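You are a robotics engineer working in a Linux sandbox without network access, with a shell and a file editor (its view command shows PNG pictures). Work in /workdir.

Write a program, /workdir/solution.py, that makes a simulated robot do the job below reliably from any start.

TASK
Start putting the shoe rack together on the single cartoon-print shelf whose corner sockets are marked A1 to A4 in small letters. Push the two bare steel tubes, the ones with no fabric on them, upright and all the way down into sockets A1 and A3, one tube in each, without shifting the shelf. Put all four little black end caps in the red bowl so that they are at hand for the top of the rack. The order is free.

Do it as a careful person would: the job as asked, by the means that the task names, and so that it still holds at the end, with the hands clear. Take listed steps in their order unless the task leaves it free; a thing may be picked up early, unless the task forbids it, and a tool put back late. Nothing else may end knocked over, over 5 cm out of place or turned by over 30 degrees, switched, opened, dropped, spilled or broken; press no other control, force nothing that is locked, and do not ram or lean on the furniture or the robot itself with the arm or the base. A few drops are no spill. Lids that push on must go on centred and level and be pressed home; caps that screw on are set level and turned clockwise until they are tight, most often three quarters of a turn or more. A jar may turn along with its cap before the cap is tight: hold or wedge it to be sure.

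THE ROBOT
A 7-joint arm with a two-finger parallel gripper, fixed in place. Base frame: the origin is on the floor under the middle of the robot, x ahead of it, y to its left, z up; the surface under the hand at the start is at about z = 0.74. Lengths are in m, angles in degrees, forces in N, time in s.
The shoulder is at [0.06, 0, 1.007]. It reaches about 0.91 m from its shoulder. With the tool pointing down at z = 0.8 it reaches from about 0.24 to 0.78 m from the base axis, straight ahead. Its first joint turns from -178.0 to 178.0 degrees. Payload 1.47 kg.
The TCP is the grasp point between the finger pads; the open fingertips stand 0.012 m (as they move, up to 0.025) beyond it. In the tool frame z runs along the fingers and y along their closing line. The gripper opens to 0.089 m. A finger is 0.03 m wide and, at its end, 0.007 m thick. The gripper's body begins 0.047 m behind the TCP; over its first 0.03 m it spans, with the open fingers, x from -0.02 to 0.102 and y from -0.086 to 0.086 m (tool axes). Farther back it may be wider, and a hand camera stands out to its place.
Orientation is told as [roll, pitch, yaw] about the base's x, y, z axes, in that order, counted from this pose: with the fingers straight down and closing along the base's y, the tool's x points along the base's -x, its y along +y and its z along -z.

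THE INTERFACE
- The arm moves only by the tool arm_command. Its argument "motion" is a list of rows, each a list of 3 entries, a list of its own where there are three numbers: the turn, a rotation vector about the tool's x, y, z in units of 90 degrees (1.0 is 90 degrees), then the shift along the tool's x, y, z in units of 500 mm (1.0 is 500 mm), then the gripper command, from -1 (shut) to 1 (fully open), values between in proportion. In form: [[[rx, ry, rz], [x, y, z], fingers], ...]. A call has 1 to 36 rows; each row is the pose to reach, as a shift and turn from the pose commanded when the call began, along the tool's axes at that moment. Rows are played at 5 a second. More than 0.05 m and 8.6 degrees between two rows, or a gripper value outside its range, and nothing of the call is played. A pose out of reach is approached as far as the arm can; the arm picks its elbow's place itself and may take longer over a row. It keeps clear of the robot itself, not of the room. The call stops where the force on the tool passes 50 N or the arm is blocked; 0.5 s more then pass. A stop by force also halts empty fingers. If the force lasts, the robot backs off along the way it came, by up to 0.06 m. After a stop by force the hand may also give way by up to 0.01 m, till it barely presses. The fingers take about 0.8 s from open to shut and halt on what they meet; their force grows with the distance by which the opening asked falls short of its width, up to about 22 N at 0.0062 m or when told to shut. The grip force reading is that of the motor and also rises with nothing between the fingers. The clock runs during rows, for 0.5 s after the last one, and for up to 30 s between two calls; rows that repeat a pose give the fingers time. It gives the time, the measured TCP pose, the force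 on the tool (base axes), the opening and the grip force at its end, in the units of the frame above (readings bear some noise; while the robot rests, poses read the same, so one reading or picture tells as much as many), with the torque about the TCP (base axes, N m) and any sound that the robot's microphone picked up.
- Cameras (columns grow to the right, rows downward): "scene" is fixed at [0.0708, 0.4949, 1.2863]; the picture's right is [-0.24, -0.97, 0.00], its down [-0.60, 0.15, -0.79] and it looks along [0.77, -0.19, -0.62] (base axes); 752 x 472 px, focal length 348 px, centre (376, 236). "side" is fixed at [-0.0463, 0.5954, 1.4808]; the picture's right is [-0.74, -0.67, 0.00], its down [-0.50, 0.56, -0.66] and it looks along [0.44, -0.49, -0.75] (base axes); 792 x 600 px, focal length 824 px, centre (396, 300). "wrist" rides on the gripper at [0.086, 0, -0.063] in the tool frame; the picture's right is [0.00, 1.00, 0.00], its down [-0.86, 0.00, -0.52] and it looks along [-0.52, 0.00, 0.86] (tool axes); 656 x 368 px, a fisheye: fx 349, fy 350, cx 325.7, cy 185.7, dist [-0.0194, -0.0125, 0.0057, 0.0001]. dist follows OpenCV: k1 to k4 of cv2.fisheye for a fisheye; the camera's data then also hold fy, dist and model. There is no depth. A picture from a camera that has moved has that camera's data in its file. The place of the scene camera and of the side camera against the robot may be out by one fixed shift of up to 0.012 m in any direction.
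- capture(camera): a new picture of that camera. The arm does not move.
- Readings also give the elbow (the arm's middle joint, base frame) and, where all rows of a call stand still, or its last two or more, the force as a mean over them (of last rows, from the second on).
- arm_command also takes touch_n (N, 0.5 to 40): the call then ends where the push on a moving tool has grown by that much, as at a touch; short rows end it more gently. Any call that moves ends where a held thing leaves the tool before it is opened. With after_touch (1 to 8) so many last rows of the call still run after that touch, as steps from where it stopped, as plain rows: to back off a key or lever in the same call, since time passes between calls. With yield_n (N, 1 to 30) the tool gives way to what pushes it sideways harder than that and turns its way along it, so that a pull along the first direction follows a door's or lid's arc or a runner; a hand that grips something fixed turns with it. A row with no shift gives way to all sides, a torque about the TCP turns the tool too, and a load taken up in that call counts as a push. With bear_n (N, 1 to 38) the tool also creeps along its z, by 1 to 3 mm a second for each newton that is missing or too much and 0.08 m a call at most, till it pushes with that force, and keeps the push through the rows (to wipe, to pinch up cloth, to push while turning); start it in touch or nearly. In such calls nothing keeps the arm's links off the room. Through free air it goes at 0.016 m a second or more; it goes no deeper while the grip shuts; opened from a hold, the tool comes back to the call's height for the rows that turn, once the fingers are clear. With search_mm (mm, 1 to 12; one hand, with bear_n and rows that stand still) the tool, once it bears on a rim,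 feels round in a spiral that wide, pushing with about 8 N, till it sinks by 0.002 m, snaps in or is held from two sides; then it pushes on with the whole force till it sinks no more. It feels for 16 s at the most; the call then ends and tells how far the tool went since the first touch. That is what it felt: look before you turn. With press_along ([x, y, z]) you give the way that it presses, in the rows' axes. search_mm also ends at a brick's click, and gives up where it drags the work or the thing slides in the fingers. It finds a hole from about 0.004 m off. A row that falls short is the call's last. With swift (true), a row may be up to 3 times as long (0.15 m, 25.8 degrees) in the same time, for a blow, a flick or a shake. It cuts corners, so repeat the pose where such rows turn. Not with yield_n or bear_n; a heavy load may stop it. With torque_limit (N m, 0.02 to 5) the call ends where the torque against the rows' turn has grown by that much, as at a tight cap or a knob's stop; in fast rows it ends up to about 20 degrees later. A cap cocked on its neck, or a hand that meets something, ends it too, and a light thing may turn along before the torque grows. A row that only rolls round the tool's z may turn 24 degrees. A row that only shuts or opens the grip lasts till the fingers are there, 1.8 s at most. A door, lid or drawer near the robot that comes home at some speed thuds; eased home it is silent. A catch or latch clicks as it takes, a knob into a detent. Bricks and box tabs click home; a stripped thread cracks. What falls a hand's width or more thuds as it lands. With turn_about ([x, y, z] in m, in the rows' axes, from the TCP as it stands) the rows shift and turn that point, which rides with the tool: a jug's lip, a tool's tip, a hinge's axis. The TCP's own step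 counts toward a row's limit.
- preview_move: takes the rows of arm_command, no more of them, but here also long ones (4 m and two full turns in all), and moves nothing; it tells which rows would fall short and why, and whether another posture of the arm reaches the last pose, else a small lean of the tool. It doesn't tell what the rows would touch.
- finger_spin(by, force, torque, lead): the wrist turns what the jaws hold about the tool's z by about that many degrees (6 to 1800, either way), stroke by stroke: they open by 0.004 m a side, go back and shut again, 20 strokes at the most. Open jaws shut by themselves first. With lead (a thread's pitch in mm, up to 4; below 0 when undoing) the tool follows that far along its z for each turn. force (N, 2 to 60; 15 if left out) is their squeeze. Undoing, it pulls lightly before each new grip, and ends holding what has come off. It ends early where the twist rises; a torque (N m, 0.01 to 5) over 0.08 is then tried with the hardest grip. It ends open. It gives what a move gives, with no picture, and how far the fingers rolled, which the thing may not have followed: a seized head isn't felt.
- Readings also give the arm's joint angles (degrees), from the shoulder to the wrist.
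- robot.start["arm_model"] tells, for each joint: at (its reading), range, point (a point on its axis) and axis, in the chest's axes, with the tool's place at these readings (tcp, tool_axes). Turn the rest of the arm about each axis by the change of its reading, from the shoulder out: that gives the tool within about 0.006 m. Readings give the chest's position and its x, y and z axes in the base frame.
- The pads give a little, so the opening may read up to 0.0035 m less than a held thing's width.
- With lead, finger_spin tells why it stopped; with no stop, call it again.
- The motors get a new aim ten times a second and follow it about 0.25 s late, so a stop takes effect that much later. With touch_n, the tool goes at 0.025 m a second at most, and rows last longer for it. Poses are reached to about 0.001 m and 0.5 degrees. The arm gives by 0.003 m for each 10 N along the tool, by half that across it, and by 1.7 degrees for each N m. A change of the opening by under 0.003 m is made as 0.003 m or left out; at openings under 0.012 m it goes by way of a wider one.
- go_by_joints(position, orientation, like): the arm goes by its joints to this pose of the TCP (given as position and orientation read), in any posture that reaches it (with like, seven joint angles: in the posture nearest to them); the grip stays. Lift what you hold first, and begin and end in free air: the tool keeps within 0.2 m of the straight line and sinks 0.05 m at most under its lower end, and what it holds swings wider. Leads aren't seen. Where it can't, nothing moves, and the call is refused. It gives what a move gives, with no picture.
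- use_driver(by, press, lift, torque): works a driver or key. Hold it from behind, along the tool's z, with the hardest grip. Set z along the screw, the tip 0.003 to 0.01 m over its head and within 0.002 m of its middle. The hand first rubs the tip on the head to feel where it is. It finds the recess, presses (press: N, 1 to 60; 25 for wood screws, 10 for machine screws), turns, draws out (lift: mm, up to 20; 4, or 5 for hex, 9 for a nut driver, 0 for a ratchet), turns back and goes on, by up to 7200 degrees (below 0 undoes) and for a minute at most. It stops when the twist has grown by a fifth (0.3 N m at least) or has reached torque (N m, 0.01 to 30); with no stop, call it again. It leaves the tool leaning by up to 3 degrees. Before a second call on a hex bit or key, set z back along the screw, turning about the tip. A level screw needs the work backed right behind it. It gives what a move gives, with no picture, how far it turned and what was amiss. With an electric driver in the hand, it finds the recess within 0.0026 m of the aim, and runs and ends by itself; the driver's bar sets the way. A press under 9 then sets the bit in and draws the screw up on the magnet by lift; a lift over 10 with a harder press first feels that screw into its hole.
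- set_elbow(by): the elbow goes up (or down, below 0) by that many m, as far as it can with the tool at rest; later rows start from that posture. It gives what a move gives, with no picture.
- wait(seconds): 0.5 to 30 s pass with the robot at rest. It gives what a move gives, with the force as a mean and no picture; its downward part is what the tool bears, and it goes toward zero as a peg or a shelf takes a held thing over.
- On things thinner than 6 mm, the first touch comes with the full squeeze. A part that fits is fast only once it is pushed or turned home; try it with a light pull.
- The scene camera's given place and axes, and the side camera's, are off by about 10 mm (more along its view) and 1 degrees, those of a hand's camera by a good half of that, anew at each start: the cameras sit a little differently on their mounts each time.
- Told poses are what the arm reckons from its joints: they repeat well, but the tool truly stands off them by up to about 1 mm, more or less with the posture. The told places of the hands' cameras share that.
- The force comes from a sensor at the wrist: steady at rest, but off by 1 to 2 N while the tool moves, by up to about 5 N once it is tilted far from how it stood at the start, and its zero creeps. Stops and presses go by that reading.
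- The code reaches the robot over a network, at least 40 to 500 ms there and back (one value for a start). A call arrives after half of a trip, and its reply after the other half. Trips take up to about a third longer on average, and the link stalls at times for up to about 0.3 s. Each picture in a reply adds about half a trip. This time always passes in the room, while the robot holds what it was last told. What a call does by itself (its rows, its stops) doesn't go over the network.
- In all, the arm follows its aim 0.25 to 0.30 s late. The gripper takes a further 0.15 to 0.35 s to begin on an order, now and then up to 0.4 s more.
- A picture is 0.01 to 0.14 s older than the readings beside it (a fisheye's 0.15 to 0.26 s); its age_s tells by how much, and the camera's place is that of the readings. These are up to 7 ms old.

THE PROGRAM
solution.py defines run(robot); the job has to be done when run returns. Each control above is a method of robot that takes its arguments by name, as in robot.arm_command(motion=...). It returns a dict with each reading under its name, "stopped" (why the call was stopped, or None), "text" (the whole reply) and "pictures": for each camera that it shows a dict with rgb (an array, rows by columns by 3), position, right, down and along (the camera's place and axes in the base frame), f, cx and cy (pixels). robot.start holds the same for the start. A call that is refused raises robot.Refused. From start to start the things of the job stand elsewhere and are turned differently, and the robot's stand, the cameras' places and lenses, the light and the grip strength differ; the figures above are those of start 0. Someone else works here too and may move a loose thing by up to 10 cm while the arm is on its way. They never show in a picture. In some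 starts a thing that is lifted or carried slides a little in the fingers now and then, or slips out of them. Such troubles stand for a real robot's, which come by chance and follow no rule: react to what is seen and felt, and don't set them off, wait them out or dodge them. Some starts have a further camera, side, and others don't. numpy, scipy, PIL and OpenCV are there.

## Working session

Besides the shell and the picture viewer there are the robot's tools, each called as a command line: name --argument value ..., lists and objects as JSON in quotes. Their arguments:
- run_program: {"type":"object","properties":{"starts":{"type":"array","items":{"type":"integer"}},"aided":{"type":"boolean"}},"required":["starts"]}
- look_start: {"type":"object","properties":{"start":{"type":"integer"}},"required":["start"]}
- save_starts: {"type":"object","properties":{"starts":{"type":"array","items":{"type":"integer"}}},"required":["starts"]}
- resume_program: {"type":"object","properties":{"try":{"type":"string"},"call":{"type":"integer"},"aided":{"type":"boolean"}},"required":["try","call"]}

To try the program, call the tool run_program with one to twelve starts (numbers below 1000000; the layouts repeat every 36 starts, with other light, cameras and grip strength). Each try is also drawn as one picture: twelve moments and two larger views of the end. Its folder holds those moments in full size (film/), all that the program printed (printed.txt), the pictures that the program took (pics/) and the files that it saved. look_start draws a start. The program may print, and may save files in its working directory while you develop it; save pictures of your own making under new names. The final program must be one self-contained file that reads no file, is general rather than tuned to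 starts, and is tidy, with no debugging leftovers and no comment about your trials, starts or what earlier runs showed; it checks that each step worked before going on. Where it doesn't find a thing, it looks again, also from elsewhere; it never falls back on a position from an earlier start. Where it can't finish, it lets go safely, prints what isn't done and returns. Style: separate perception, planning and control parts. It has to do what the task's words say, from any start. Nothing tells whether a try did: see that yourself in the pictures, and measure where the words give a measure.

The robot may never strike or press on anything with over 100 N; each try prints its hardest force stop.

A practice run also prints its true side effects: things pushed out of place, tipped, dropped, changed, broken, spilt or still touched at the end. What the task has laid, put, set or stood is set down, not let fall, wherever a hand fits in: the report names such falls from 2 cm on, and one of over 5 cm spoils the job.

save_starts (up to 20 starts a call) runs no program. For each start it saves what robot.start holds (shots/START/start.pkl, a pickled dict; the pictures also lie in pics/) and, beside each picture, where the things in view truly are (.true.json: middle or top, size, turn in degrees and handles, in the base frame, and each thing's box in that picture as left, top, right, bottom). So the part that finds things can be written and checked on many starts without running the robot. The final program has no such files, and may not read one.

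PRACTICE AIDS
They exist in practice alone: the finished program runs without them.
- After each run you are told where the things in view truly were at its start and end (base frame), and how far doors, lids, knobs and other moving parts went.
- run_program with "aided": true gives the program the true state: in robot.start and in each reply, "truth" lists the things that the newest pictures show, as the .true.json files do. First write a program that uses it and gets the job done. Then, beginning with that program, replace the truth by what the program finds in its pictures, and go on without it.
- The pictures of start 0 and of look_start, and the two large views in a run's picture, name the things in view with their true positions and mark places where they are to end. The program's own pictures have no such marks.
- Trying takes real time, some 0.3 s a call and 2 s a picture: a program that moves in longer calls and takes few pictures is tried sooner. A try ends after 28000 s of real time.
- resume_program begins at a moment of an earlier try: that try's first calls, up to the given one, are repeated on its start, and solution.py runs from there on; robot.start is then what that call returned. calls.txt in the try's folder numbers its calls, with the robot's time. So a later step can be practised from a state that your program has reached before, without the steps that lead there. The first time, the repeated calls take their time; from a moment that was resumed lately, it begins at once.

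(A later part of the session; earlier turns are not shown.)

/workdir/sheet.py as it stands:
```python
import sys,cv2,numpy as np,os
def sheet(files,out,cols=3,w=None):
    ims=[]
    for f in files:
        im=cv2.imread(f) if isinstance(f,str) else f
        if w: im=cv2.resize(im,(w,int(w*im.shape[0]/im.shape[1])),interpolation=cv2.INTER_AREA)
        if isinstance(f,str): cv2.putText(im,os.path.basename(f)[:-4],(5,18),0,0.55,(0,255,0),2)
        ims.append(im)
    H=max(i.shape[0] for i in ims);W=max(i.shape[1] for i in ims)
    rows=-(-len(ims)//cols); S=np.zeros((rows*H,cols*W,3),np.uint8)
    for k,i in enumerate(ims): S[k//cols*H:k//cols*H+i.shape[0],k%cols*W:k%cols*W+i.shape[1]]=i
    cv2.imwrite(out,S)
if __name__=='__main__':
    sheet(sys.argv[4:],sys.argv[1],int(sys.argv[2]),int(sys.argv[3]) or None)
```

```bash
cd /workdir; d=$(ls -d runs/* | tail -1); grep -v -E "^(chest|elbow|joints allow|grip_force|ft_torque|gripper_width|orientation|time_s|contact_force|joint angles)" $d/printed.txt
```

```text
[450. 160. 900.] err [-0.5 -0.7 -0.4] [ 0.   0.  -0.1] [0.1, 0.1, -0.2] 0.0889 1.9 None
   wait err [-0.5 -0.3  0. ] [ 0.03 -0.22 -0.1 ] [0.2, 0.2, 0.0] [-0.04, 0.02, -0.01]
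[450. 160. 850.] err [ 0.5 -0.6  0. ] [ 0.   0.  -0.1] [0.4, 0.3, 0.0] 0.0889 4.8 None
   wait err [ 0.4 -0.5  0.3] [-0.03 -0.09 -0.1 ] [0.1, 0.2, 0.0] [-0.02, 0.0, -0.01]
[450. 160. 850.] err [ 0.4 -0.5  0.3] [-0.03 -0.09 -0.1 ] [0.1, -0.2, 0.0] 0.0889 7.4 None
   wait err [ 0.4 -0.4  0.3] [-0.03 -0.09 -0.1 ] [0.2, 0.0, 0.1] [0.0, 0.01, -0.01]
[450.3 160.  850. ] err [0.2 0.8 0.2] [-0.03 -0.09 -0.1 ] [0.1, 0.0, 0.0] 0.0889 10.1 None
[450.6 160.  850. ] err [0.  0.7 0.3] [-0.03 -0.09 -0.1 ] [0.2, -0.2, 0.0] 0.0889 11.0 None
[450.9 160.  850. ] err [-0.3  0.7  0.3] [-0.03 -0.09 -0.1 ] [0.1, -0.1, 0.0] 0.0889 12.0 None
[451.2 160.  850. ] err [0.3 0.1 0.4] [-0.03 -0.09 -0.1 ] [0.3, 0.1, -0.1] 0.0889 12.9 None
[451.5 160.  850. ] err [0.  0.2 0.5] [-0.03 -0.09 -0.1 ] [0.1, 0.0, 0.0] 0.0889 13.9 None
[450. 161. 850.] err [-0.3  1.   0.5] [-0.03 -0.09 -0.  ] [0.1, 0.1, -0.2] 0.0889 14.9 None
[450. 162. 850.] err [-0.3 -0.3  0.4] [-0.03 -0.09 -0.1 ] [0.0, 0.1, 0.0] 0.0889 15.8 None
[450. 163. 850.] err [ 0.2 -0.1  0.5] [-0.03 -0.09 -0.1 ] [0.2, 0.1, 0.5] 0.0889 16.8 None
[450. 164. 850.] err [0.2 0.  0.3] [-0.03 -0.09 -0.1 ] [0.3, 0.4, 0.2] 0.0889 17.7 None
[450. 165. 850.] err [ 0.6 -0.1  0.4] [-0.03 -0.09 -0.1 ] [0.2, 0.4, 0.2] 0.0889 18.7 None
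[450. 160. 850.] err [0.7 0.  0.4] [ 0.06 -0.13 -0.1 ] [0.3, 0.0, -0.2] 0.0889 19.6 None
[450. 160. 845.] err [0.4 0.2 0.3] [-0.03 -0.09 -0.1 ] [0.0, 0.1, -0.1] 0.0889 20.6 None
[450. 160. 840.] err [0.5 0.3 0.4] [-0.03 -0.09 -0.1 ] [0.7, 0.3, 0.0] 0.0889 21.5 None
[450. 160. 835.] err [0.4 0.3 0.2] [-0.03 -0.09 -0.1 ] [0.2, 0.3, 0.1] 0.0889 22.5 None
[450. 190. 785.] err [-0.1  0.4  0.1] [-0.13 -0.06 -0.  ] [0.1, -0.1, 0.2] 0.0 24.4 None
[450. 190. 745.] err [ 0.1  0.  19.5] [-0.13 -0.06 -0.  ] [0.3, 0.5, 0.7] 0.0 26.7 stopped in row 8: the force on the tool changed by as much as was asked; the commanded pose now lies on the row's line, as far along as the tool got
position: [0.4501, 0.19, 0.7645]
stopped in row 8: the force on the tool changed by as much as was asked; the commanded pose now lies on the row's line, as far along as the tool got
   wait err [ 0.  -0.1  0. ] [0. 0. 0.] [0.1, 0.4, 0.5] [-0.04, 0.02, -0.01]
[450.1 190.  764.5] err [ 0.  -0.1  0. ] [-0.13 -0.06 -0.  ] [0.2, 0.3, 0.5] 0.0 29.3 None
[450. 190. 785.] err [-0.2 -0.1  0. ] [ 0.38 -0.14 -0.  ] [0.4, -0.1, -0.1] 0.0109 31.1 None
[450. 190. 745.] err [-0.1  0.2 20.2] [ 0.28 -0.1   0.  ] [0.1, -0.2, 1.0] 0.0109 33.3 stopped in row 7: the force on the tool changed by as much as was asked; the commanded pose now lies on the row's line, as far along as the tool got
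position: [0.4499, 0.1902, 0.7652]
stopped in row 7: the force on the tool changed by as much as was asked; the commanded pose now lies on the row's line, as far along as the tool got
   wait err [-0.1  0.1  0.1] [ 0.09 -0.03 -0.  ] [0.2, -0.3, 0.7] [0.01, 0.01, -0.01]
[449.9 190.2 765.2] err [-0.2  0.2  0. ] [-0.22 -0.03 -0.  ] [0.4, -0.2, 0.2] 0.0109 35.9 None
[450. 190. 785.] err [-0.2 -0.4  0.1] [-0.22 -0.03 -0.  ] [0.3, 0.1, 0.0] 0.0221 37.7 None
[450. 190. 745.] err [ 0.2 -0.2 20.5] [-0.19  0.07 -0.  ] [0.1, -0.3, 1.0] 0.0221 39.9 stopped in row 7: the force on the tool changed by as much as was asked; the commanded pose now lies on the row's line, as far along as the tool got
position: [0.4502, 0.1898, 0.7655]
stopped in row 7: the force on the tool changed by as much as was asked; the commanded pose now lies on the row's line, as far along as the tool got
   wait err [-0.1  0.2  0. ] [-0.03 -0.09  0.  ] [0.2, -0.2, 0.4] [0.02, 0.03, -0.01]
[450.2 189.8 765.5] err [-0.1  0.2  0. ] [-0.22 -0.03 -0.  ] [0.2, -0.1, 0.2] 0.0221 42.6 None
[450. 190. 785.] err [ 0.   0.1 -0.1] [-0.22 -0.03 -0.  ] [0.3, 0.0, -0.1] 0.0447 44.4 None
[450. 190. 745.] err [ 0.1  0.2 18.7] [-0.09  0.03 -0.  ] [-0.3, -0.2, 1.3] 0.0447 46.7 stopped in row 8: the force on the tool changed by as much as was asked; the commanded pose now lies on the row's line, as far along as the tool got
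position: [0.4501, 0.1902, 0.7637]
stopped in row 8: the force on the tool changed by as much as was asked; the commanded pose now lies on the row's line, as far along as the tool got
   wait err [0.1 0.  0. ] [0. 0. 0.] [-0.1, 0.0, 0.6] [0.0, 0.04, -0.01]
[450.1 190.2 763.7] err [0. 0. 0.] [-0.09  0.03 -0.  ] [-0.1, -0.1, 0.7] 0.0447 49.3 None
[450. 190. 785.] err [-0.1 -0.3  0. ] [ 0.06 -0.13  0.  ] [0.2, -0.1, 0.0] 0.0889 51.1 None
[450. 190. 745.] err [-0.5  0.5  7.4] [0. 0. 0.] [0.0, -0.3, 0.7] 0.0889 54.0 stopped in row 11: the force on the tool changed by as much as was asked; the commanded pose now lies on the row's line, as far along as the tool got
position: [0.4495, 0.1905, 0.7524]
stopped in row 11: the force on the tool changed by as much as was asked; the commanded pose now lies on the row's line, as far along as the tool got
   wait err [0.1 0.  0.1] [ 0.06 -0.13  0.  ] [0.0, -0.2, 0.4] [0.0, 0.04, -0.01]
[449.5 190.5 752.4] err [0.1 0.  0.1] [ 0.06 -0.13  0.  ] [0.2, 0.0, 0.3] 0.0889 56.6 None
[450. 190. 870.] err [ 0.3 -0.9  0.3] [ 0.12 -0.26 -0.1 ] [0.2, 0.3, -0.1] 0.0109 58.0 None
[450. 190. 870.] err [ 0.  -0.9 -0.2] [ 0.1  0.1 -0.2] [0.2, -0.3, 0.2] 0.0109 60.5 None
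[450. 190. 870.] err [ 0.4 -1.1 -0.1] [-0.01  0.22 -0.15] [0.4, -0.2, 0.3] 0.0109 64.3 None
[450. 190. 790.] err [ 0.6 -0.9  0.3] [ 0.07  0.19 -0.  ] [0.3, -0.2, 0.1] 0.0109 66.3 None
[450. 190. 750.] err [ 0.7 -1.  19.4] [ 0.1   0.28 -0.  ] [0.1, -0.1, 0.9] 0.0109 68.5 stopped in row 8: the force on the tool changed by as much as was asked; the commanded pose now lies on the row's line, as far along as the tool got
position: [0.4507, 0.189, 0.7694]
stopped in row 8: the force on the tool changed by as much as was asked; the commanded pose now lies on the row's line, as far along as the tool got
   wait err [0. 0. 0.] [-0.03 -0.09  0.  ] [0.6, -0.4, 0.6] [0.03, 0.05, -0.01]
[450.7 189.  769.4] err [-0.1  0.   0.1] [-0.02 -0.31 -0.05] [0.7, -0.5, 0.3] 0.0109 71.8 None
[450. 190. 790.] err [-0.4  0.3 -0.1] [-0.02 -0.31 -0.05] [0.3, -0.2, 0.2] 0.0307 73.5 None
[450. 190. 750.] err [-0.3  0.4 19.2] [-0.07 -0.19  0.  ] [0.3, -0.2, 0.8] 0.0307 75.8 stopped in row 8: the force on the tool changed by as much as was asked; the commanded pose now lies on the row's line, as far along as the tool got
position: [0.4497, 0.1904, 0.7692]
stopped in row 8: the force on the tool changed by as much as was asked; the commanded pose now lies on the row's line, as far along as the tool got
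   wait err [0. 0. 0.] [ 0.05 -0.12 -0.05] [0.3, -0.3, 0.1] [0.03, 0.06, -0.01]
[449.7 190.4 769.2] err [0. 0. 0.] [-0.02 -0.31 -0.05] [0.3, -0.2, 0.2] 0.0307 79.0 None
[450. 190. 870.] err [ 0.  -0.8  0.2] [-0.06 -0.41 -0.05] [0.4, -0.1, 0.2] 0.0109 80.4 None
[450. 190. 870.] err [-0.4 -0.1  0.3] [-0.  -0.1 -0.1] [0.3, 0.2, -0.2] 0.0109 84.1 None
[450. 190. 870.] err [-0.4 -0.5 -0.2] [ 0.13  0.06 -0.2 ] [0.4, -0.1, 0.0] 0.0109 86.7 None
[450. 190. 870.] err [-0.3 -0.3 -0.2] [-0.  -0.1 -0.1] [0.1, -0.1, -0.3] 0.0109 89.2 None
[450. 190. 870.] err [ 0.5 -0.3 -0.2] [-0.07 -0.19  0.1 ] [0.4, -0.3, 0.4] 0.0109 93.0 None
[450. 190. 790.] err [ 0.7 -0.2  0.8] [-0.14 -0.8  -0.14] [0.7, 0.0, 2.9] 0.0109 95.0 None
[450. 190. 750.] err [ 0.7 -0.2 41. ] [-0.07 -0.61 -0.14] [0.5, -0.1, 1.1] 0.0109 95.8 stopped in row 1: the force on the tool changed by as much as was asked; the commanded pose now lies on the row's line, as far along as the tool got
position: [0.4507, 0.1898, 0.791]
stopped in row 1: the force on the tool changed by as much as was asked; the commanded pose now lies on the row's line, as far along as the tool got
   wait err [-0.5  0.3  0. ] [ 0.03  0.09 -0.1 ] [0.3, -0.1, 1.0] [-0.02, -0.08, -0.02]
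[450.7 189.8 791. ] err [0.8 0.2 1. ] [-0.   -0.21  0.23] [0.9, -0.7, 2.4] 0.0109 99.1 None
[450. 190. 790.] err [0.3 0.3 0.8] [-0.   -0.42  0.16] [1.3, -1.1, 5.7] 0.0307 100.8 None
[450. 190. 750.] err [ 0.1  0.4 40.9] [ 0.03 -0.33  0.06] [0.7, -0.1, 1.1] 0.0307 101.7 stopped in row 1: the force on the tool changed by as much as was asked; the commanded pose now lies on the row's line, as far along as the tool got
position: [0.4501, 0.1904, 0.7909]
stopped in row 1: the force on the tool changed by as much as was asked; the commanded pose now lies on the row's line, as far along as the tool got
   wait err [-0.2  0.1  1.1] [0.07 0.4  0.07] [-0.6, -0.4, 6.1] [-0.2, -0.73, -0.07]
[450.1 190.4 790.9] err [-0.2  0.1  0.9] [ 0.07 -0.02  0.13] [1.3, -0.1, 2.7] 0.0307 105.0 None
[450. 190. 870.] err [ 0.4 -0.8  0.4] [0.38 1.03 0.  ] [0.5, -0.2, 0.3] 0.0109 106.7 None
[450. 190. 870.] err [ 0.4 -0.6  0.2] [0.3 0.7 0. ] [0.0, -0.4, 0.2] 0.0109 110.5 None
```

```bash
cd /workdir; d=runs/005_start0/pics; ls $d | grep png | tr '\n' ' '; python3 sheet.py view/a.png 2 0 $(ls $d/*side.png | sed -n '2p;5p') $(ls $d/*scene.png | sed -n '2p;5p')
```

```text
000_scene.png 000_side.png 000_wrist.png 058_side.png 059_scene.png 065_side.png 066_scene.png 079_side.png 080_scene.png 086_side.png 087_scene.png 
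```

View /workdir/view/a.png

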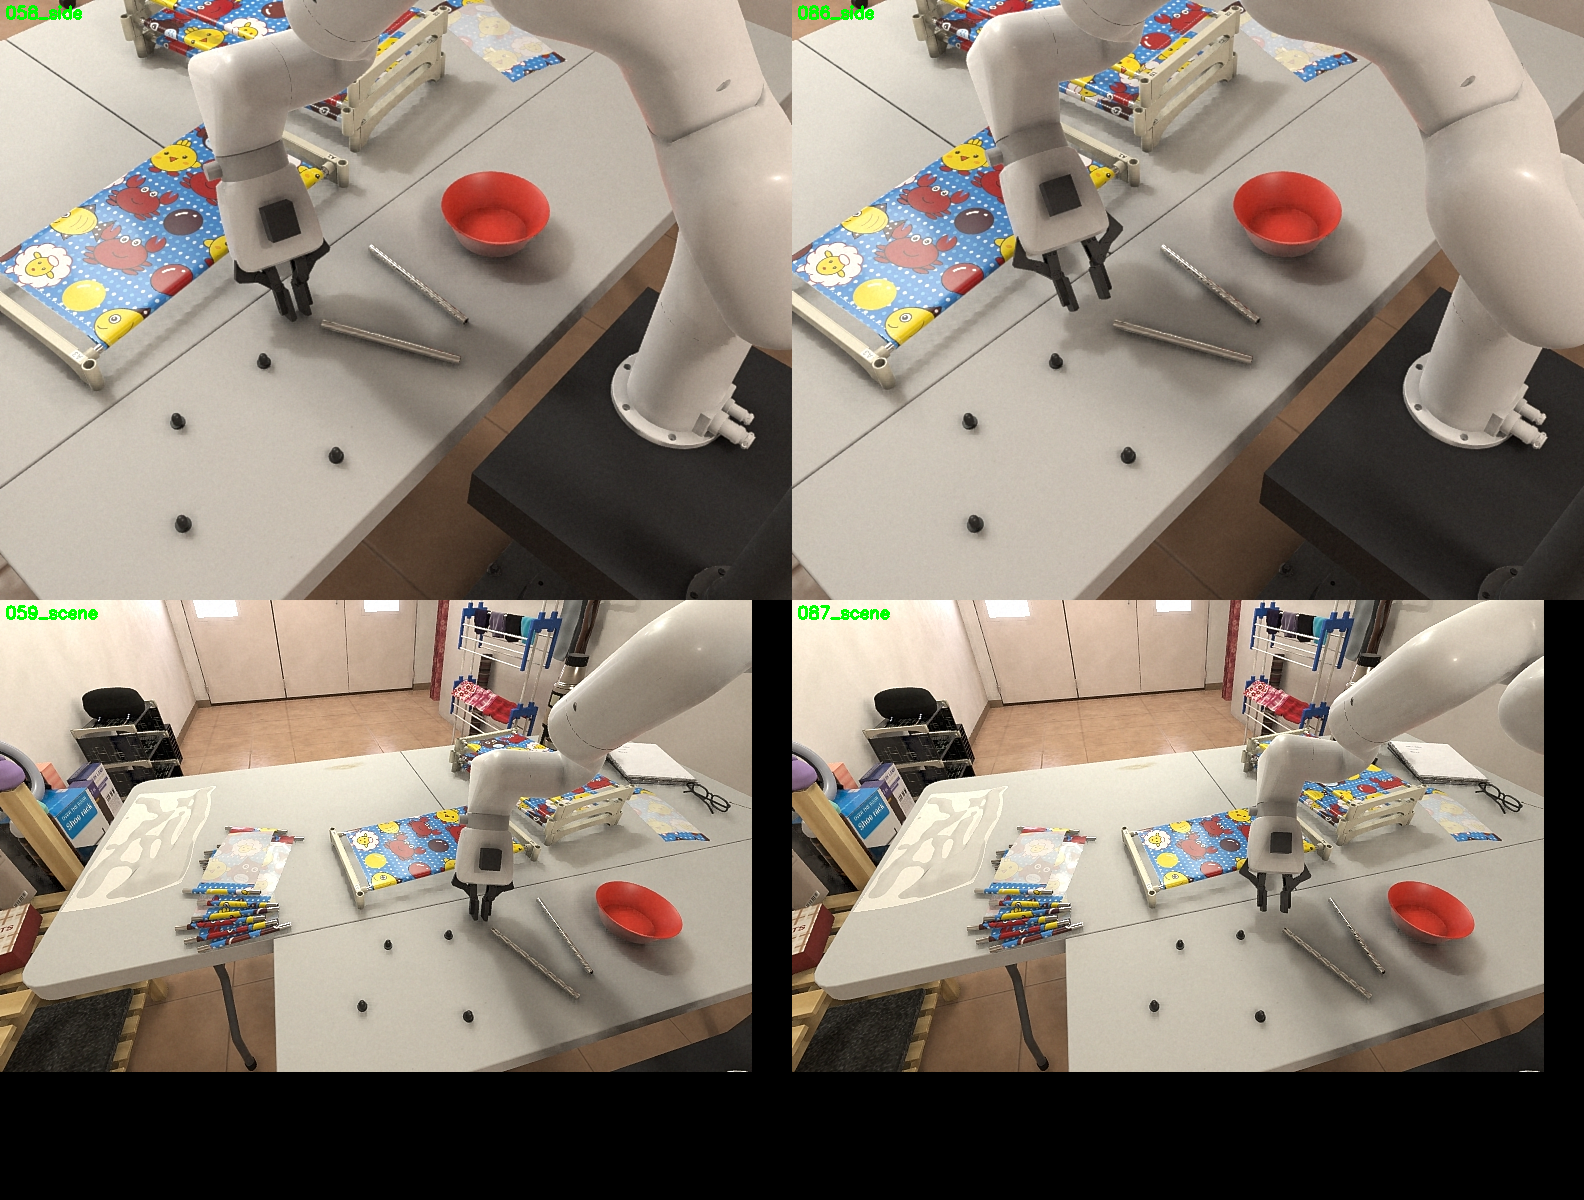

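```bash
cd /workdir; cat > lib.py <<'E'
import numpy as np, time
from scipy.spatial.transform import Rotation as Rot
np.set_printoptions(precision=2,suppress=True,linewidth=200)
R0=np.diag([-1.,1,-1])
def pose(r): return np.array(r['position']), Rot.from_euler('xyz',r['orientation'],degrees=True).as_matrix()@R0
def RR(yaw,pitch=0): return Rot.from_euler('xyz',[0,pitch,yaw],degrees=True).as_matrix()@R0
def rpy(R): return Rot.from_matrix(R@R0).as_euler('xyz',degrees=True).tolist()
class Arm:
    def __init__(s,robot):
        s.robot=robot; s.r=robot.start; s.pc,s.Rc=pose(s.r); s.g=1
    def move(s,p,R=None,g=None,hold=0,step=.04,quiet=False,**k):
        p=np.array(p,float); R=s.Rc if R is None else R; g=s.g if g is None else g; s.g=g
        d=s.Rc.T@(p-s.pc); w=Rot.from_matrix(s.Rc.T@R).as_rotvec(degrees=True)
        n=int(max(1,np.ceil(np.linalg.norm(d)/step),np.ceil(np.linalg.norm(w)/8)))
        rows=[[(w*i/n/90).tolist(),(d*i/n/.5).tolist(),g] for i in range(1,n+1)]
        rows+=rows[-1:]*hold
        s.r=r=s.robot.arm_command(motion=rows,**k)
        pm,Rm=pose(r)
        if not quiet: print(p*1e3,'at',pm*1e3,Rot.from_matrix(Rm@R.T).as_rotvec(degrees=True),r['contact_force'],r['ft_torque'],r['gripper_width'],r['grip_force'],r['joint angles'],r['time_s'],(r['stopped'] or '')[:90])
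        s.pc,s.Rc=(p,R) if not r['stopped'] else (pm,R if np.linalg.norm(w)<.01 else Rm)
        return r
    def joints(s,p,R,like=None):
        k={} if like is None else dict(like=list(like))
        s.r=s.robot.go_by_joints(position=list(map(float,p)),orientation=rpy(R),**k); s.pc,s.Rc=np.array(p,float),R
        print('joints',s.r['position'],s.r['joint angles'],s.r['time_s'],s.r['stopped'])
    def wait(s,t=.5):
        s.r=s.robot.wait(seconds=t); print('   wait',s.r['position'],s.r['contact_force'],s.r['ft_torque']); return s.r
E
cat > solution.py <<'E'
import sys; sys.path.insert(0,'/workdir')
from lib import *
def run(robot):
    a=Arm(robot)
    # camera down: fingers point to +y, hand over the free table at y<0
    for pit,yaw in [(-45,-90),(-55,-90),(-65,-90),(-80,-90),(45,90),(60,90),(70,90),(80,90),(90,90)]:
        yaw=90 if pit<0 else -90
        R=RR(yaw,pit)
        if pit in(-45,45): a.joints([.42,.0,1.0],R)
        a.move([.42,.0,.9],R,-.75)
        a.move([.42,.0,.86 if abs(pit)>60 else .81],R,-.75)
        a.move([.42,.0,.75],R,step=.005,touch_n=3); r=a.wait()
        print('PITCH',pit,'h',r['position'][2]-.74)
        if pit in (-45,-80,90): robot.capture(camera='scene'); robot.capture(camera='side')
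        a.move([.42,.0,.9],R,-.75)
        if pit==-80: a.move([.42,0,1.0],RR(90,-30))
E
```

```text
(no output)
```

run_program --starts '[4]' --aided true

```text
start 4: the program ran to its end; ended at 81 s after 54 calls; force stops 0; side effects: none; picture: runs/006_start4/film.png
truly, at the start (base frame, m): short steel tube middle [0.327, 0.421, 0.745], turned 88.0 degrees; socket marked A1 top [0.62, 0.084, 0.76], turned 5.0 degrees; short steel tube middle [0.29, 0.396, 0.745], turned -85.0 degrees; socket marked A3 top [0.583, 0.506, 0.76], turned 5.0 degrees; end cap middle [0.469, 0.371, 0.748], turned -124.0 degrees; plastic bowl middle [0.425, 0.145, 0.764], turned -175.0 degrees; end cap middle [0.407, 0.361, 0.748], turned -102.0 degrees; end cap middle [0.545, 0.524, 0.748], turned -175.0 degrees; end cap middle [0.394, 0.476, 0.748], turned 36.0 degrees
truly, at the end (base frame, m): short steel tube middle [0.327, 0.421, 0.745], turned 88.0 degrees; socket marked A1 top [0.62, 0.084, 0.76], turned 5.0 degrees; short steel tube middle [0.29, 0.396, 0.745], turned -85.0 degrees; socket marked A3 top [0.583, 0.506, 0.76], turned 5.0 degrees; end cap middle [0.469, 0.371, 0.748], turned -124.0 degrees; plastic bowl middle [0.425, 0.145, 0.764], turned -175.0 degrees; end cap middle [0.407, 0.361, 0.748], turned -102.0 degrees; end cap middle [0.545, 0.524, 0.748], turned -175.0 degrees; end cap middle [0.394, 0.476, 0.748], turned 36.0 degrees; A-marked shoe rack shelf middle [0.715, 0.305, 0.759], turned 5.0 degrees
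.4   0.2 900.1] [ 0.   -0.1  -0.08] [-0.4, -0.3, 0.1] [0.05, 0.0, -0.11] 0.0107 0.0 [67.4, -95.5, -93.7, 133.9, -28.3, 70.2, -81.3] 55.2 
[420.   0. 860.] at [419.8   0.6 860.2] [ 0.1  -0.1  -0.18] [-0.1, 0.0, 0.0] [0.02, 0.01, -0.06] 0.0107 0.0 [67.7, -96.3, -99.3, 133.1, -31.4, 68.9, -84.8] 56.2 
[420.   0. 750.] at [419.1  -0.2 763.6] [-0.1  -0.07 -0.19] [-0.3, -0.1, 0.0] [0.04, 0.01, -0.09] 0.0107 0.1 [70.8, -96.7, -111.8, 128.4, -35.7, 64.5, -94.7] 61.0 stopped in row 21: the force on the tool changed by as much as was asked; the commanded po
   wait [0.4191, -0.0001, 0.7637] [-0.1, -0.2, 0.2] [0.02, 0.02, -0.06]
PITCH 70 h 0.023700000000000054
[420.   0. 900.] at [420.    1.1 900.1] [-0.1  -0.07 -0.19] [-0.1, -0.3, -0.2] [0.07, 0.02, -0.08] 0.0107 0.1 [67.8, -91.4, -94.3, 134.3, -24.9, 68.3, -84.1] 63.6 
[420.   0. 900.] at [420.2   0.7 899.8] [-0.1   0.16 -0.11] [-0.5, -0.1, 0.5] [-0.03, 0.0, -0.13] 0.0107 0.1 [67.4, -97.1, -98.3, 131.9, -21.0, 70.1, -87.7] 64.8 
[420.   0. 860.] at [420.8  -0.  859.7] [-0.1   0.12 -0.01] [-0.3, 0.2, 0.2] [-0.01, 0.02, -0.12] 0.0107 0.2 [67.9, -98.9, -103.2, 130.0, -24.6, 70.1, -90.7] 65.8 
[420.   0. 750.] at [420.1   0.  779.6] [-0.3   0.14 -0.11] [-0.2, -0.6, 0.7] [-0.05, 0.02, -0.1] 0.0107 0.1 [71.2, -98.5, -113.1, 125.1, -26.6, 67.7, -100.2] 70.0 stopped in row 18: the force on the tool changed by as much as was asked; the commanded po
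   wait [0.4201, 0.0001, 0.7798] [-0.4, -0.4, 0.3] [0.0, 0.02, -0.11]
PITCH 80 h 0.03980000000000006
[420.   0. 900.] at [419.9   0.6 900.8] [-0.4   0.14 -0.11] [-0.3, -0.1, 0.1] [0.02, 0.02, -0.11] 0.0107 0.0 [67.8, -93.7, -98.7, 132.2, -18.2, 69.1, -90.1] 72.5 
[420.   0. 900.] at [420.3   0.5 900.8] [ 0.  -0.1 -0. ] [-0.1, -0.1, -0.1] [0.04, 0.02, -0.09] 0.0107 0.0 [67.8, -98.4, -102.9, 129.7, -13.2, 71.0, -94.9] 73.4 
[420.   0. 860.] at [420.2   0.7 860.3] [ 0.02 -0.2  -0.  ] [-0.2, 0.0, 0.1] [0.01, 0.02, -0.11] 0.0107 0.0 [69.3, -98.0, -108.0, 127.4, -14.2, 70.8, -99.9] 74.4 
[420.   0. 750.] at [421.1   0.1 799.2] [-0.48 -0.99 -0.  ] [-0.3, -0.2, 0.2] [-0.01, 0.02, -0.12] 0.0107 0.1 [73.1, -97.5, -115.0, 122.4, -15.0, 70.5, -108.3] 78.0 stopped in row 15: the arm was blocked (forearm on something outside); the commanded pose 
   wait [0.4205, 0.0004, 0.7995] [-0.3, 0.0, 0.2] [0.0, 0.03, -0.11]
PITCH 90 h 0.0595
[420.   0. 900.] at [417.3   0.4 900.2] [-0.67 -1.    0.  ] [-0.4, -0.4, 0.4] [-0.04, 0.02, -0.13] 0.0107 0.0 [68.4, -92.9, -103.7, 130.5, -8.8, 70.0, -99.8] 80.5
```

```bash
cd /workdir; d=$(ls -d runs/* | tail -1); grep -E -B1 "^PITCH" $d/printed.txt | grep -v '^--'; python3 sheet.py view/a.png 3 640 $(ls $d/pics/*scene.png | tail -n +2) $(ls $d/pics/*side.png | tail -n +2)
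```

```text
   wait [0.4199, -0.0001, 0.7685] [-0.1, -0.3, 0.1] [0.06, 0.0, -0.06]
PITCH -45 h 0.02849999999999997
   wait [0.4191, 0.0002, 0.7814] [-0.2, -0.1, 0.1] [0.03, 0.01, -0.08]
PITCH -55 h 0.04139999999999999
   wait [0.4206, -0.0014, 0.8016] [-0.1, 0.0, 0.0] [0.03, 0.01, -0.07]
PITCH -65 h 0.06159999999999999
   wait [0.42, 0.0007, 0.8317] [-0.4, -0.1, -0.1] [0.04, 0.01, -0.13]
PITCH -80 h 0.0917
   wait [0.4196, 0.0002, 0.7684] [-0.1, -0.1, 0.2] [0.03, 0.0, -0.06]
PITCH 45 h 0.02839999999999998
   wait [0.4205, -0.0003, 0.7656] [-0.3, -0.2, 0.5] [0.02, 0.0, -0.09]
PITCH 60 h 0.025599999999999956
   wait [0.4191, -0.0001, 0.7637] [-0.1, -0.2, 0.2] [0.02, 0.02, -0.06]
PITCH 70 h 0.023700000000000054
   wait [0.4201, 0.0001, 0.7798] [-0.4, -0.4, 0.3] [0.0, 0.02, -0.11]
PITCH 80 h 0.03980000000000006
   wait [0.4205, 0.0004, 0.7995] [-0.3, 0.0, 0.2] [0.0, 0.03, -0.11]
PITCH 90 h 0.0595
```

View /workdir/view/a.png

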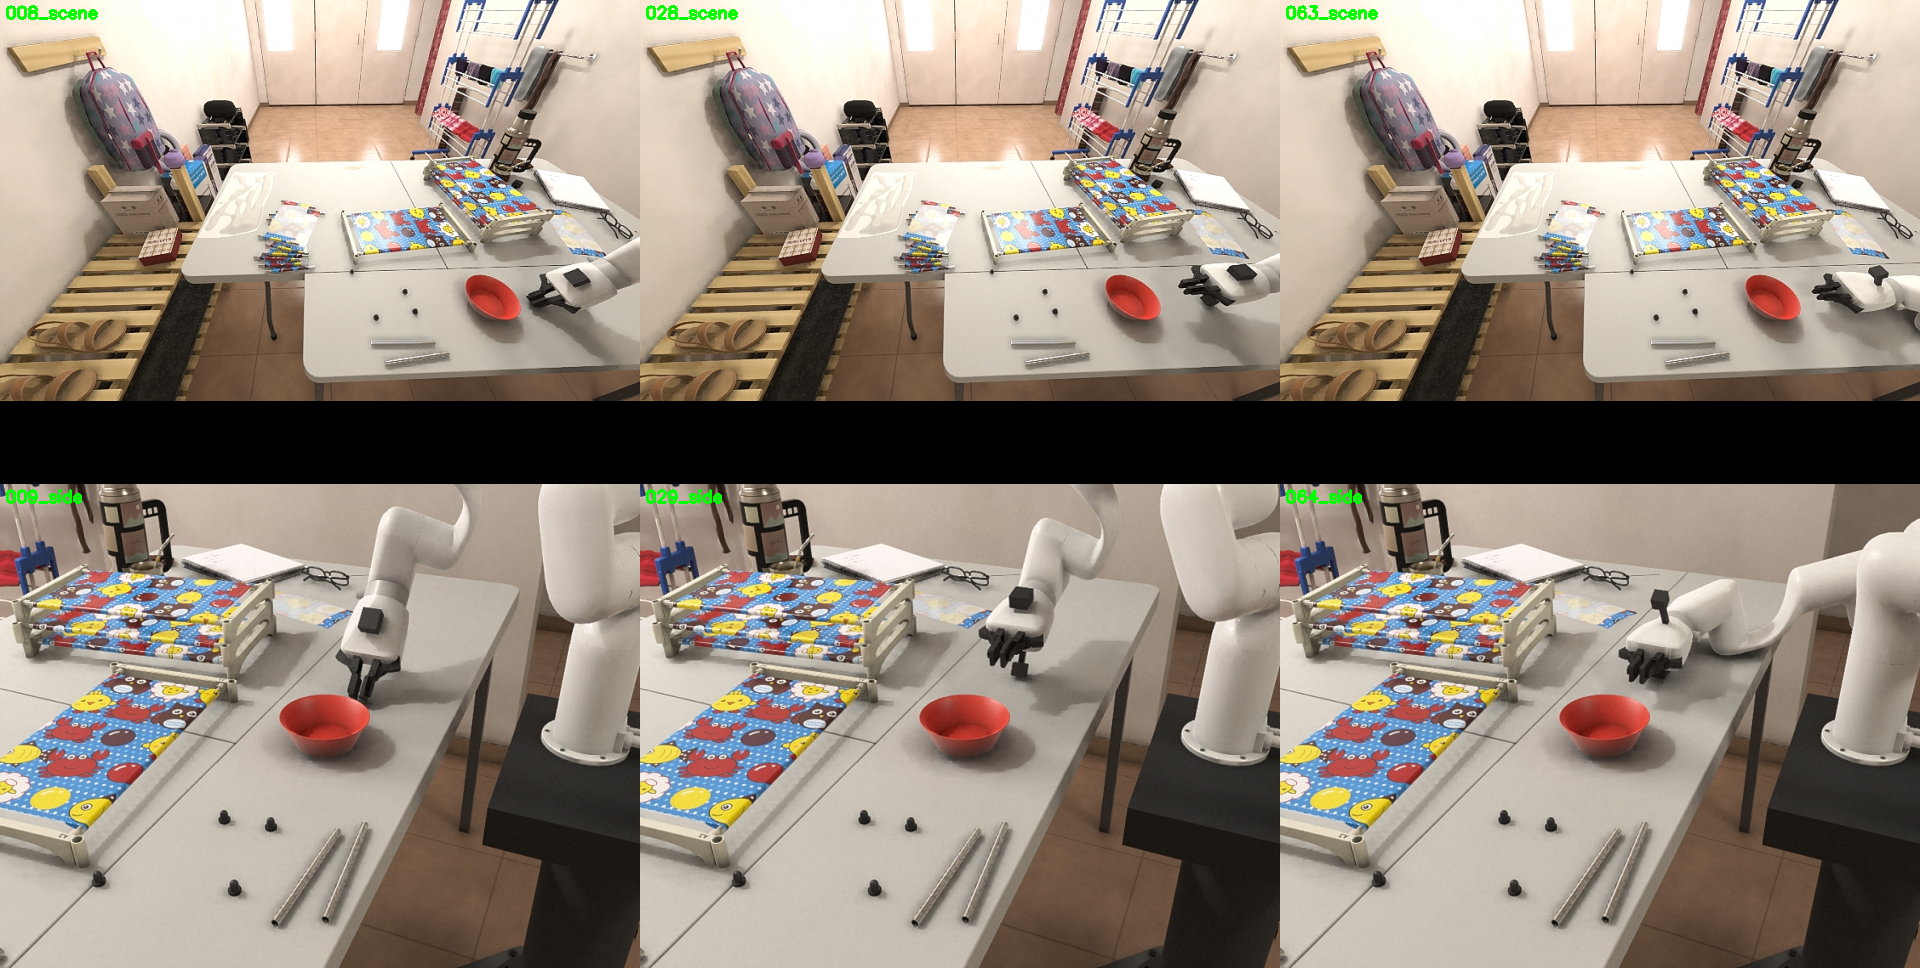

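```bash
cd /workdir; cat > solution.py <<'E'
import sys; sys.path.insert(0,'/workdir')
from lib import *
def run(robot):
    a=Arm(robot)
    def truth(cam='side'):
        c=robot.capture(camera=cam)
        for t in c['truth']:
            if 'tube' in t['name'] or 'shelf' in t['name']: print('    ',t)
    def wr(): robot.capture(camera='wrist')
    c=np.array([0.373,0.059,.745]); yaw=-5
    R=RR(yaw,45)
    f=-np.array([np.cos(np.radians(yaw)),np.sin(np.radians(yaw)),0])
    L=.105
    corner=np.array([-.015,0,.025])
    g=c+f*(.0825-L); g[2]=.7405
    p=g-R@corner
    a.move([.45,.06,.95],RR(yaw,20),-.3)
    a.move(p+[0,0,.06],R); wr()
    a.move(p+[0,0,.01],R)
    a.move(p-[0,0,.01],R,step=.004,touch_n=2)
    a.move(a.pc+[0,0,.0008]); wr()
    pg,Rg=pose(a.r)
    a.move(a.pc,g=-1,hold=1); wr(); truth()
    pg,Rg=pose(a.r)
    tip=Rg.T@(c+f*.0825-pg); d=Rg.T@f
    print('tip',tip*1e3,d)
    a.move(a.pc+[0,0,.03],step=.01); wr(); truth()
    a.move([.45,.06,.92],RR(yaw,0),step=.02)
    R=RR(-50,-45)
    s=np.array([.570,-.016,.778])
    a.move([.5,.03,.93],R,step=.02); wr(); truth()
    a.move(s+[0,0,.02]-R@tip,R,step=.02); wr(); truth()
    a.move(s+[0,0,.004]-R@tip,R,step=.02); wr(); truth()
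    for i in range(14):
        a.move(s+[0,0,.002-.002*i]-R@tip,R)
        if i%4==3: wr(); truth()
    wr(); truth()
    a.move(a.pc,g=-.3,hold=3); wr(); truth()
    a.move(a.pc-R[:,2]*.06); wr(); truth()
E
```

```text
(no output)
```

run_program --starts '[0]' --aided true

```text
start 0: the program ran to its end; ended at 42 s after 51 calls; force stops 0; side effects: none; picture: runs/007_start0/film.png
truly, at the start (base frame, m): short steel tube middle [0.336, 0.148, 0.745], turned -157.0 degrees; socket marked A1 top [0.57, -0.016, 0.76], turned 5.0 degrees; short steel tube middle [0.373, 0.059, 0.745], turned -5.0 degrees; socket marked A3 top [0.533, 0.406, 0.76], turned 5.0 degrees; end cap middle [0.421, 0.264, 0.748], turned 146.0 degrees; plastic bowl middle [0.362, -0.077, 0.764], turned 125.0 degrees; end cap middle [0.277, 0.295, 0.748], turned 1.0 degrees; end cap middle [0.429, 0.378, 0.748], turned -48.0 degrees; end cap middle [0.333, 0.447, 0.748], turned -48.0 degrees
truly, at the end (base frame, m): short steel tube middle [0.57, -0.016, 0.842], turned -6.0 degrees; socket marked A1 top [0.57, -0.016, 0.76], turned 5.0 degrees; short steel tube middle [0.336, 0.148, 0.745], turned -157.0 degrees; socket marked A3 top [0.533, 0.406, 0.76], turned 5.0 degrees; end cap middle [0.421, 0.264, 0.748], turned 146.0 degrees; plastic bowl middle [0.362, -0.077, 0.764], turned 125.0 degrees; end cap middle [0.277, 0.295, 0.748], turned 1.0 degrees; end cap middle [0.429, 0.378, 0.748], turned -48.0 degrees; end cap middle [0.333, 0.447, 0.748], turned -48.0 degrees; A-marked shoe rack shelf middle [0.665, 0.205, 0.759], turned 5.0 degrees; C-marked shoe rack shelf middle [0.834, -0.15, 0.797], turned -82.0 degrees; B-marked shoe rack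 shelf middle [0.836, -0.165, 0.835], turned -82.0 degrees; D-marked shoe rack shelf middle [0.836, -0.165, 0.759], turned -82.0 degrees
shelf', 'centre': [0.836, -0.165, 0.835], 'size': [0.244, 0.44, 0.038], 'yaw': -82.0, 'tilt': 0, 'foot_top_z': [0.816, 0.854]}
     {'name': 'D-marked shoe rack shelf', 'centre': [0.836, -0.165, 0.759], 'size': [0.244, 0.44, 0.038], 'yaw': -82.0, 'tilt': 0, 'foot_top_z': [0.74, 0.778]}
[554.26   2.52 866.12] at [554.6   3.  872. ] [-0.35 -0.84 -0.07] [0.1, 0.2, -0.3] [-0.03, -0.02, -0.02] 0.0307 0.1 [-11.2, 6.7, 23.8, 135.1, -76.8, 43.2, -56.0] 39.9 
     {'name': 'short steel tube', 'centre': [0.57, -0.016, 0.842], 'size': [0.165, 0.01, 0.01], 'yaw': -6.0, 'tilt': 90, 'foot_top_z': [0.76, 0.925]}
     {'name': 'short steel tube', 'centre': [0.336, 0.148, 0.745], 'size': [0.165, 0.01, 0.01], 'yaw': -157.0, 'tilt': 0, 'foot_top_z': [0.74, 0.75]}
     {'name': 'A-marked shoe rack shelf', 'centre': [0.665, 0.205, 0.759], 'size': [0.244, 0.44, 0.038], 'yaw': 5.0, 'tilt': 0, 'foot_top_z': [0.74, 0.778]}
     {'name': 'C-marked shoe rack shelf', 'centre': [0.834, -0.15, 0.797], 'size': [0.244, 0.44, 0.038], 'yaw': -82.0, 'tilt': 0, 'foot_top_z': [0.778, 0.816]}
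     {'name': 'B-marked shoe rack shelf', 'centre': [0.836, -0.165, 0.835], 'size': [0.244, 0.44, 0.038], 'yaw': -82.0, 'tilt': 0, 'foot_top_z': [0.816, 0.854]}
     {'name': 'D-marked shoe rack shelf', 'centre': [0.836, -0.165, 0.759], 'size': [0.244, 0.44, 0.038], 'yaw': -82.0, 'tilt': 0, 'foot_top_z': [0.74, 0.778]}
[526.99  35.02 908.55] at [526.7  35.  908. ] [-0.09  0.11 -0.04] [-0.2, 0.2, -0.2] [-0.04, -0.04, -0.01] 0.0307 0.1 [-8.5, -1.9, 26.9, 138.1, -64.6, 45.8, -63.1] 41.7 
     {'name': 'short steel tube', 'centre': [0.57, -0.016, 0.842], 'size': [0.165, 0.01, 0.01], 'yaw': -6.0, 'tilt': 90, 'foot_top_z': [0.76, 0.925]}
     {'name': 'short steel tube', 'centre': [0.336, 0.148, 0.745], 'size': [0.165, 0.01, 0.01], 'yaw': -157.0, 'tilt': 0, 'foot_top_z': [0.74, 0.75]}
     {'name': 'A-marked shoe rack shelf', 'centre': [0.665, 0.205, 0.759], 'size': [0.244, 0.44, 0.038], 'yaw': 5.0, 'tilt': 0, 'foot_top_z': [0.74, 0.778]}
     {'name': 'C-marked shoe rack shelf', 'centre': [0.834, -0.15, 0.797], 'size': [0.244, 0.44, 0.038], 'yaw': -82.0, 'tilt': 0, 'foot_top_z': [0.778, 0.816]}
     {'name': 'B-marked shoe rack shelf', 'centre': [0.836, -0.165, 0.835], 'size': [0.244, 0.44, 0.038], 'yaw': -82.0, 'tilt': 0, 'foot_top_z': [0.816, 0.854]}
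     {'name': 'D-marked shoe rack shelf', 'centre': [0.836, -0.165, 0.759], 'size': [0.244, 0.44, 0.038], 'yaw': -82.0, 'tilt': 0, 'foot_top_z': [0.74, 0.778]}
```

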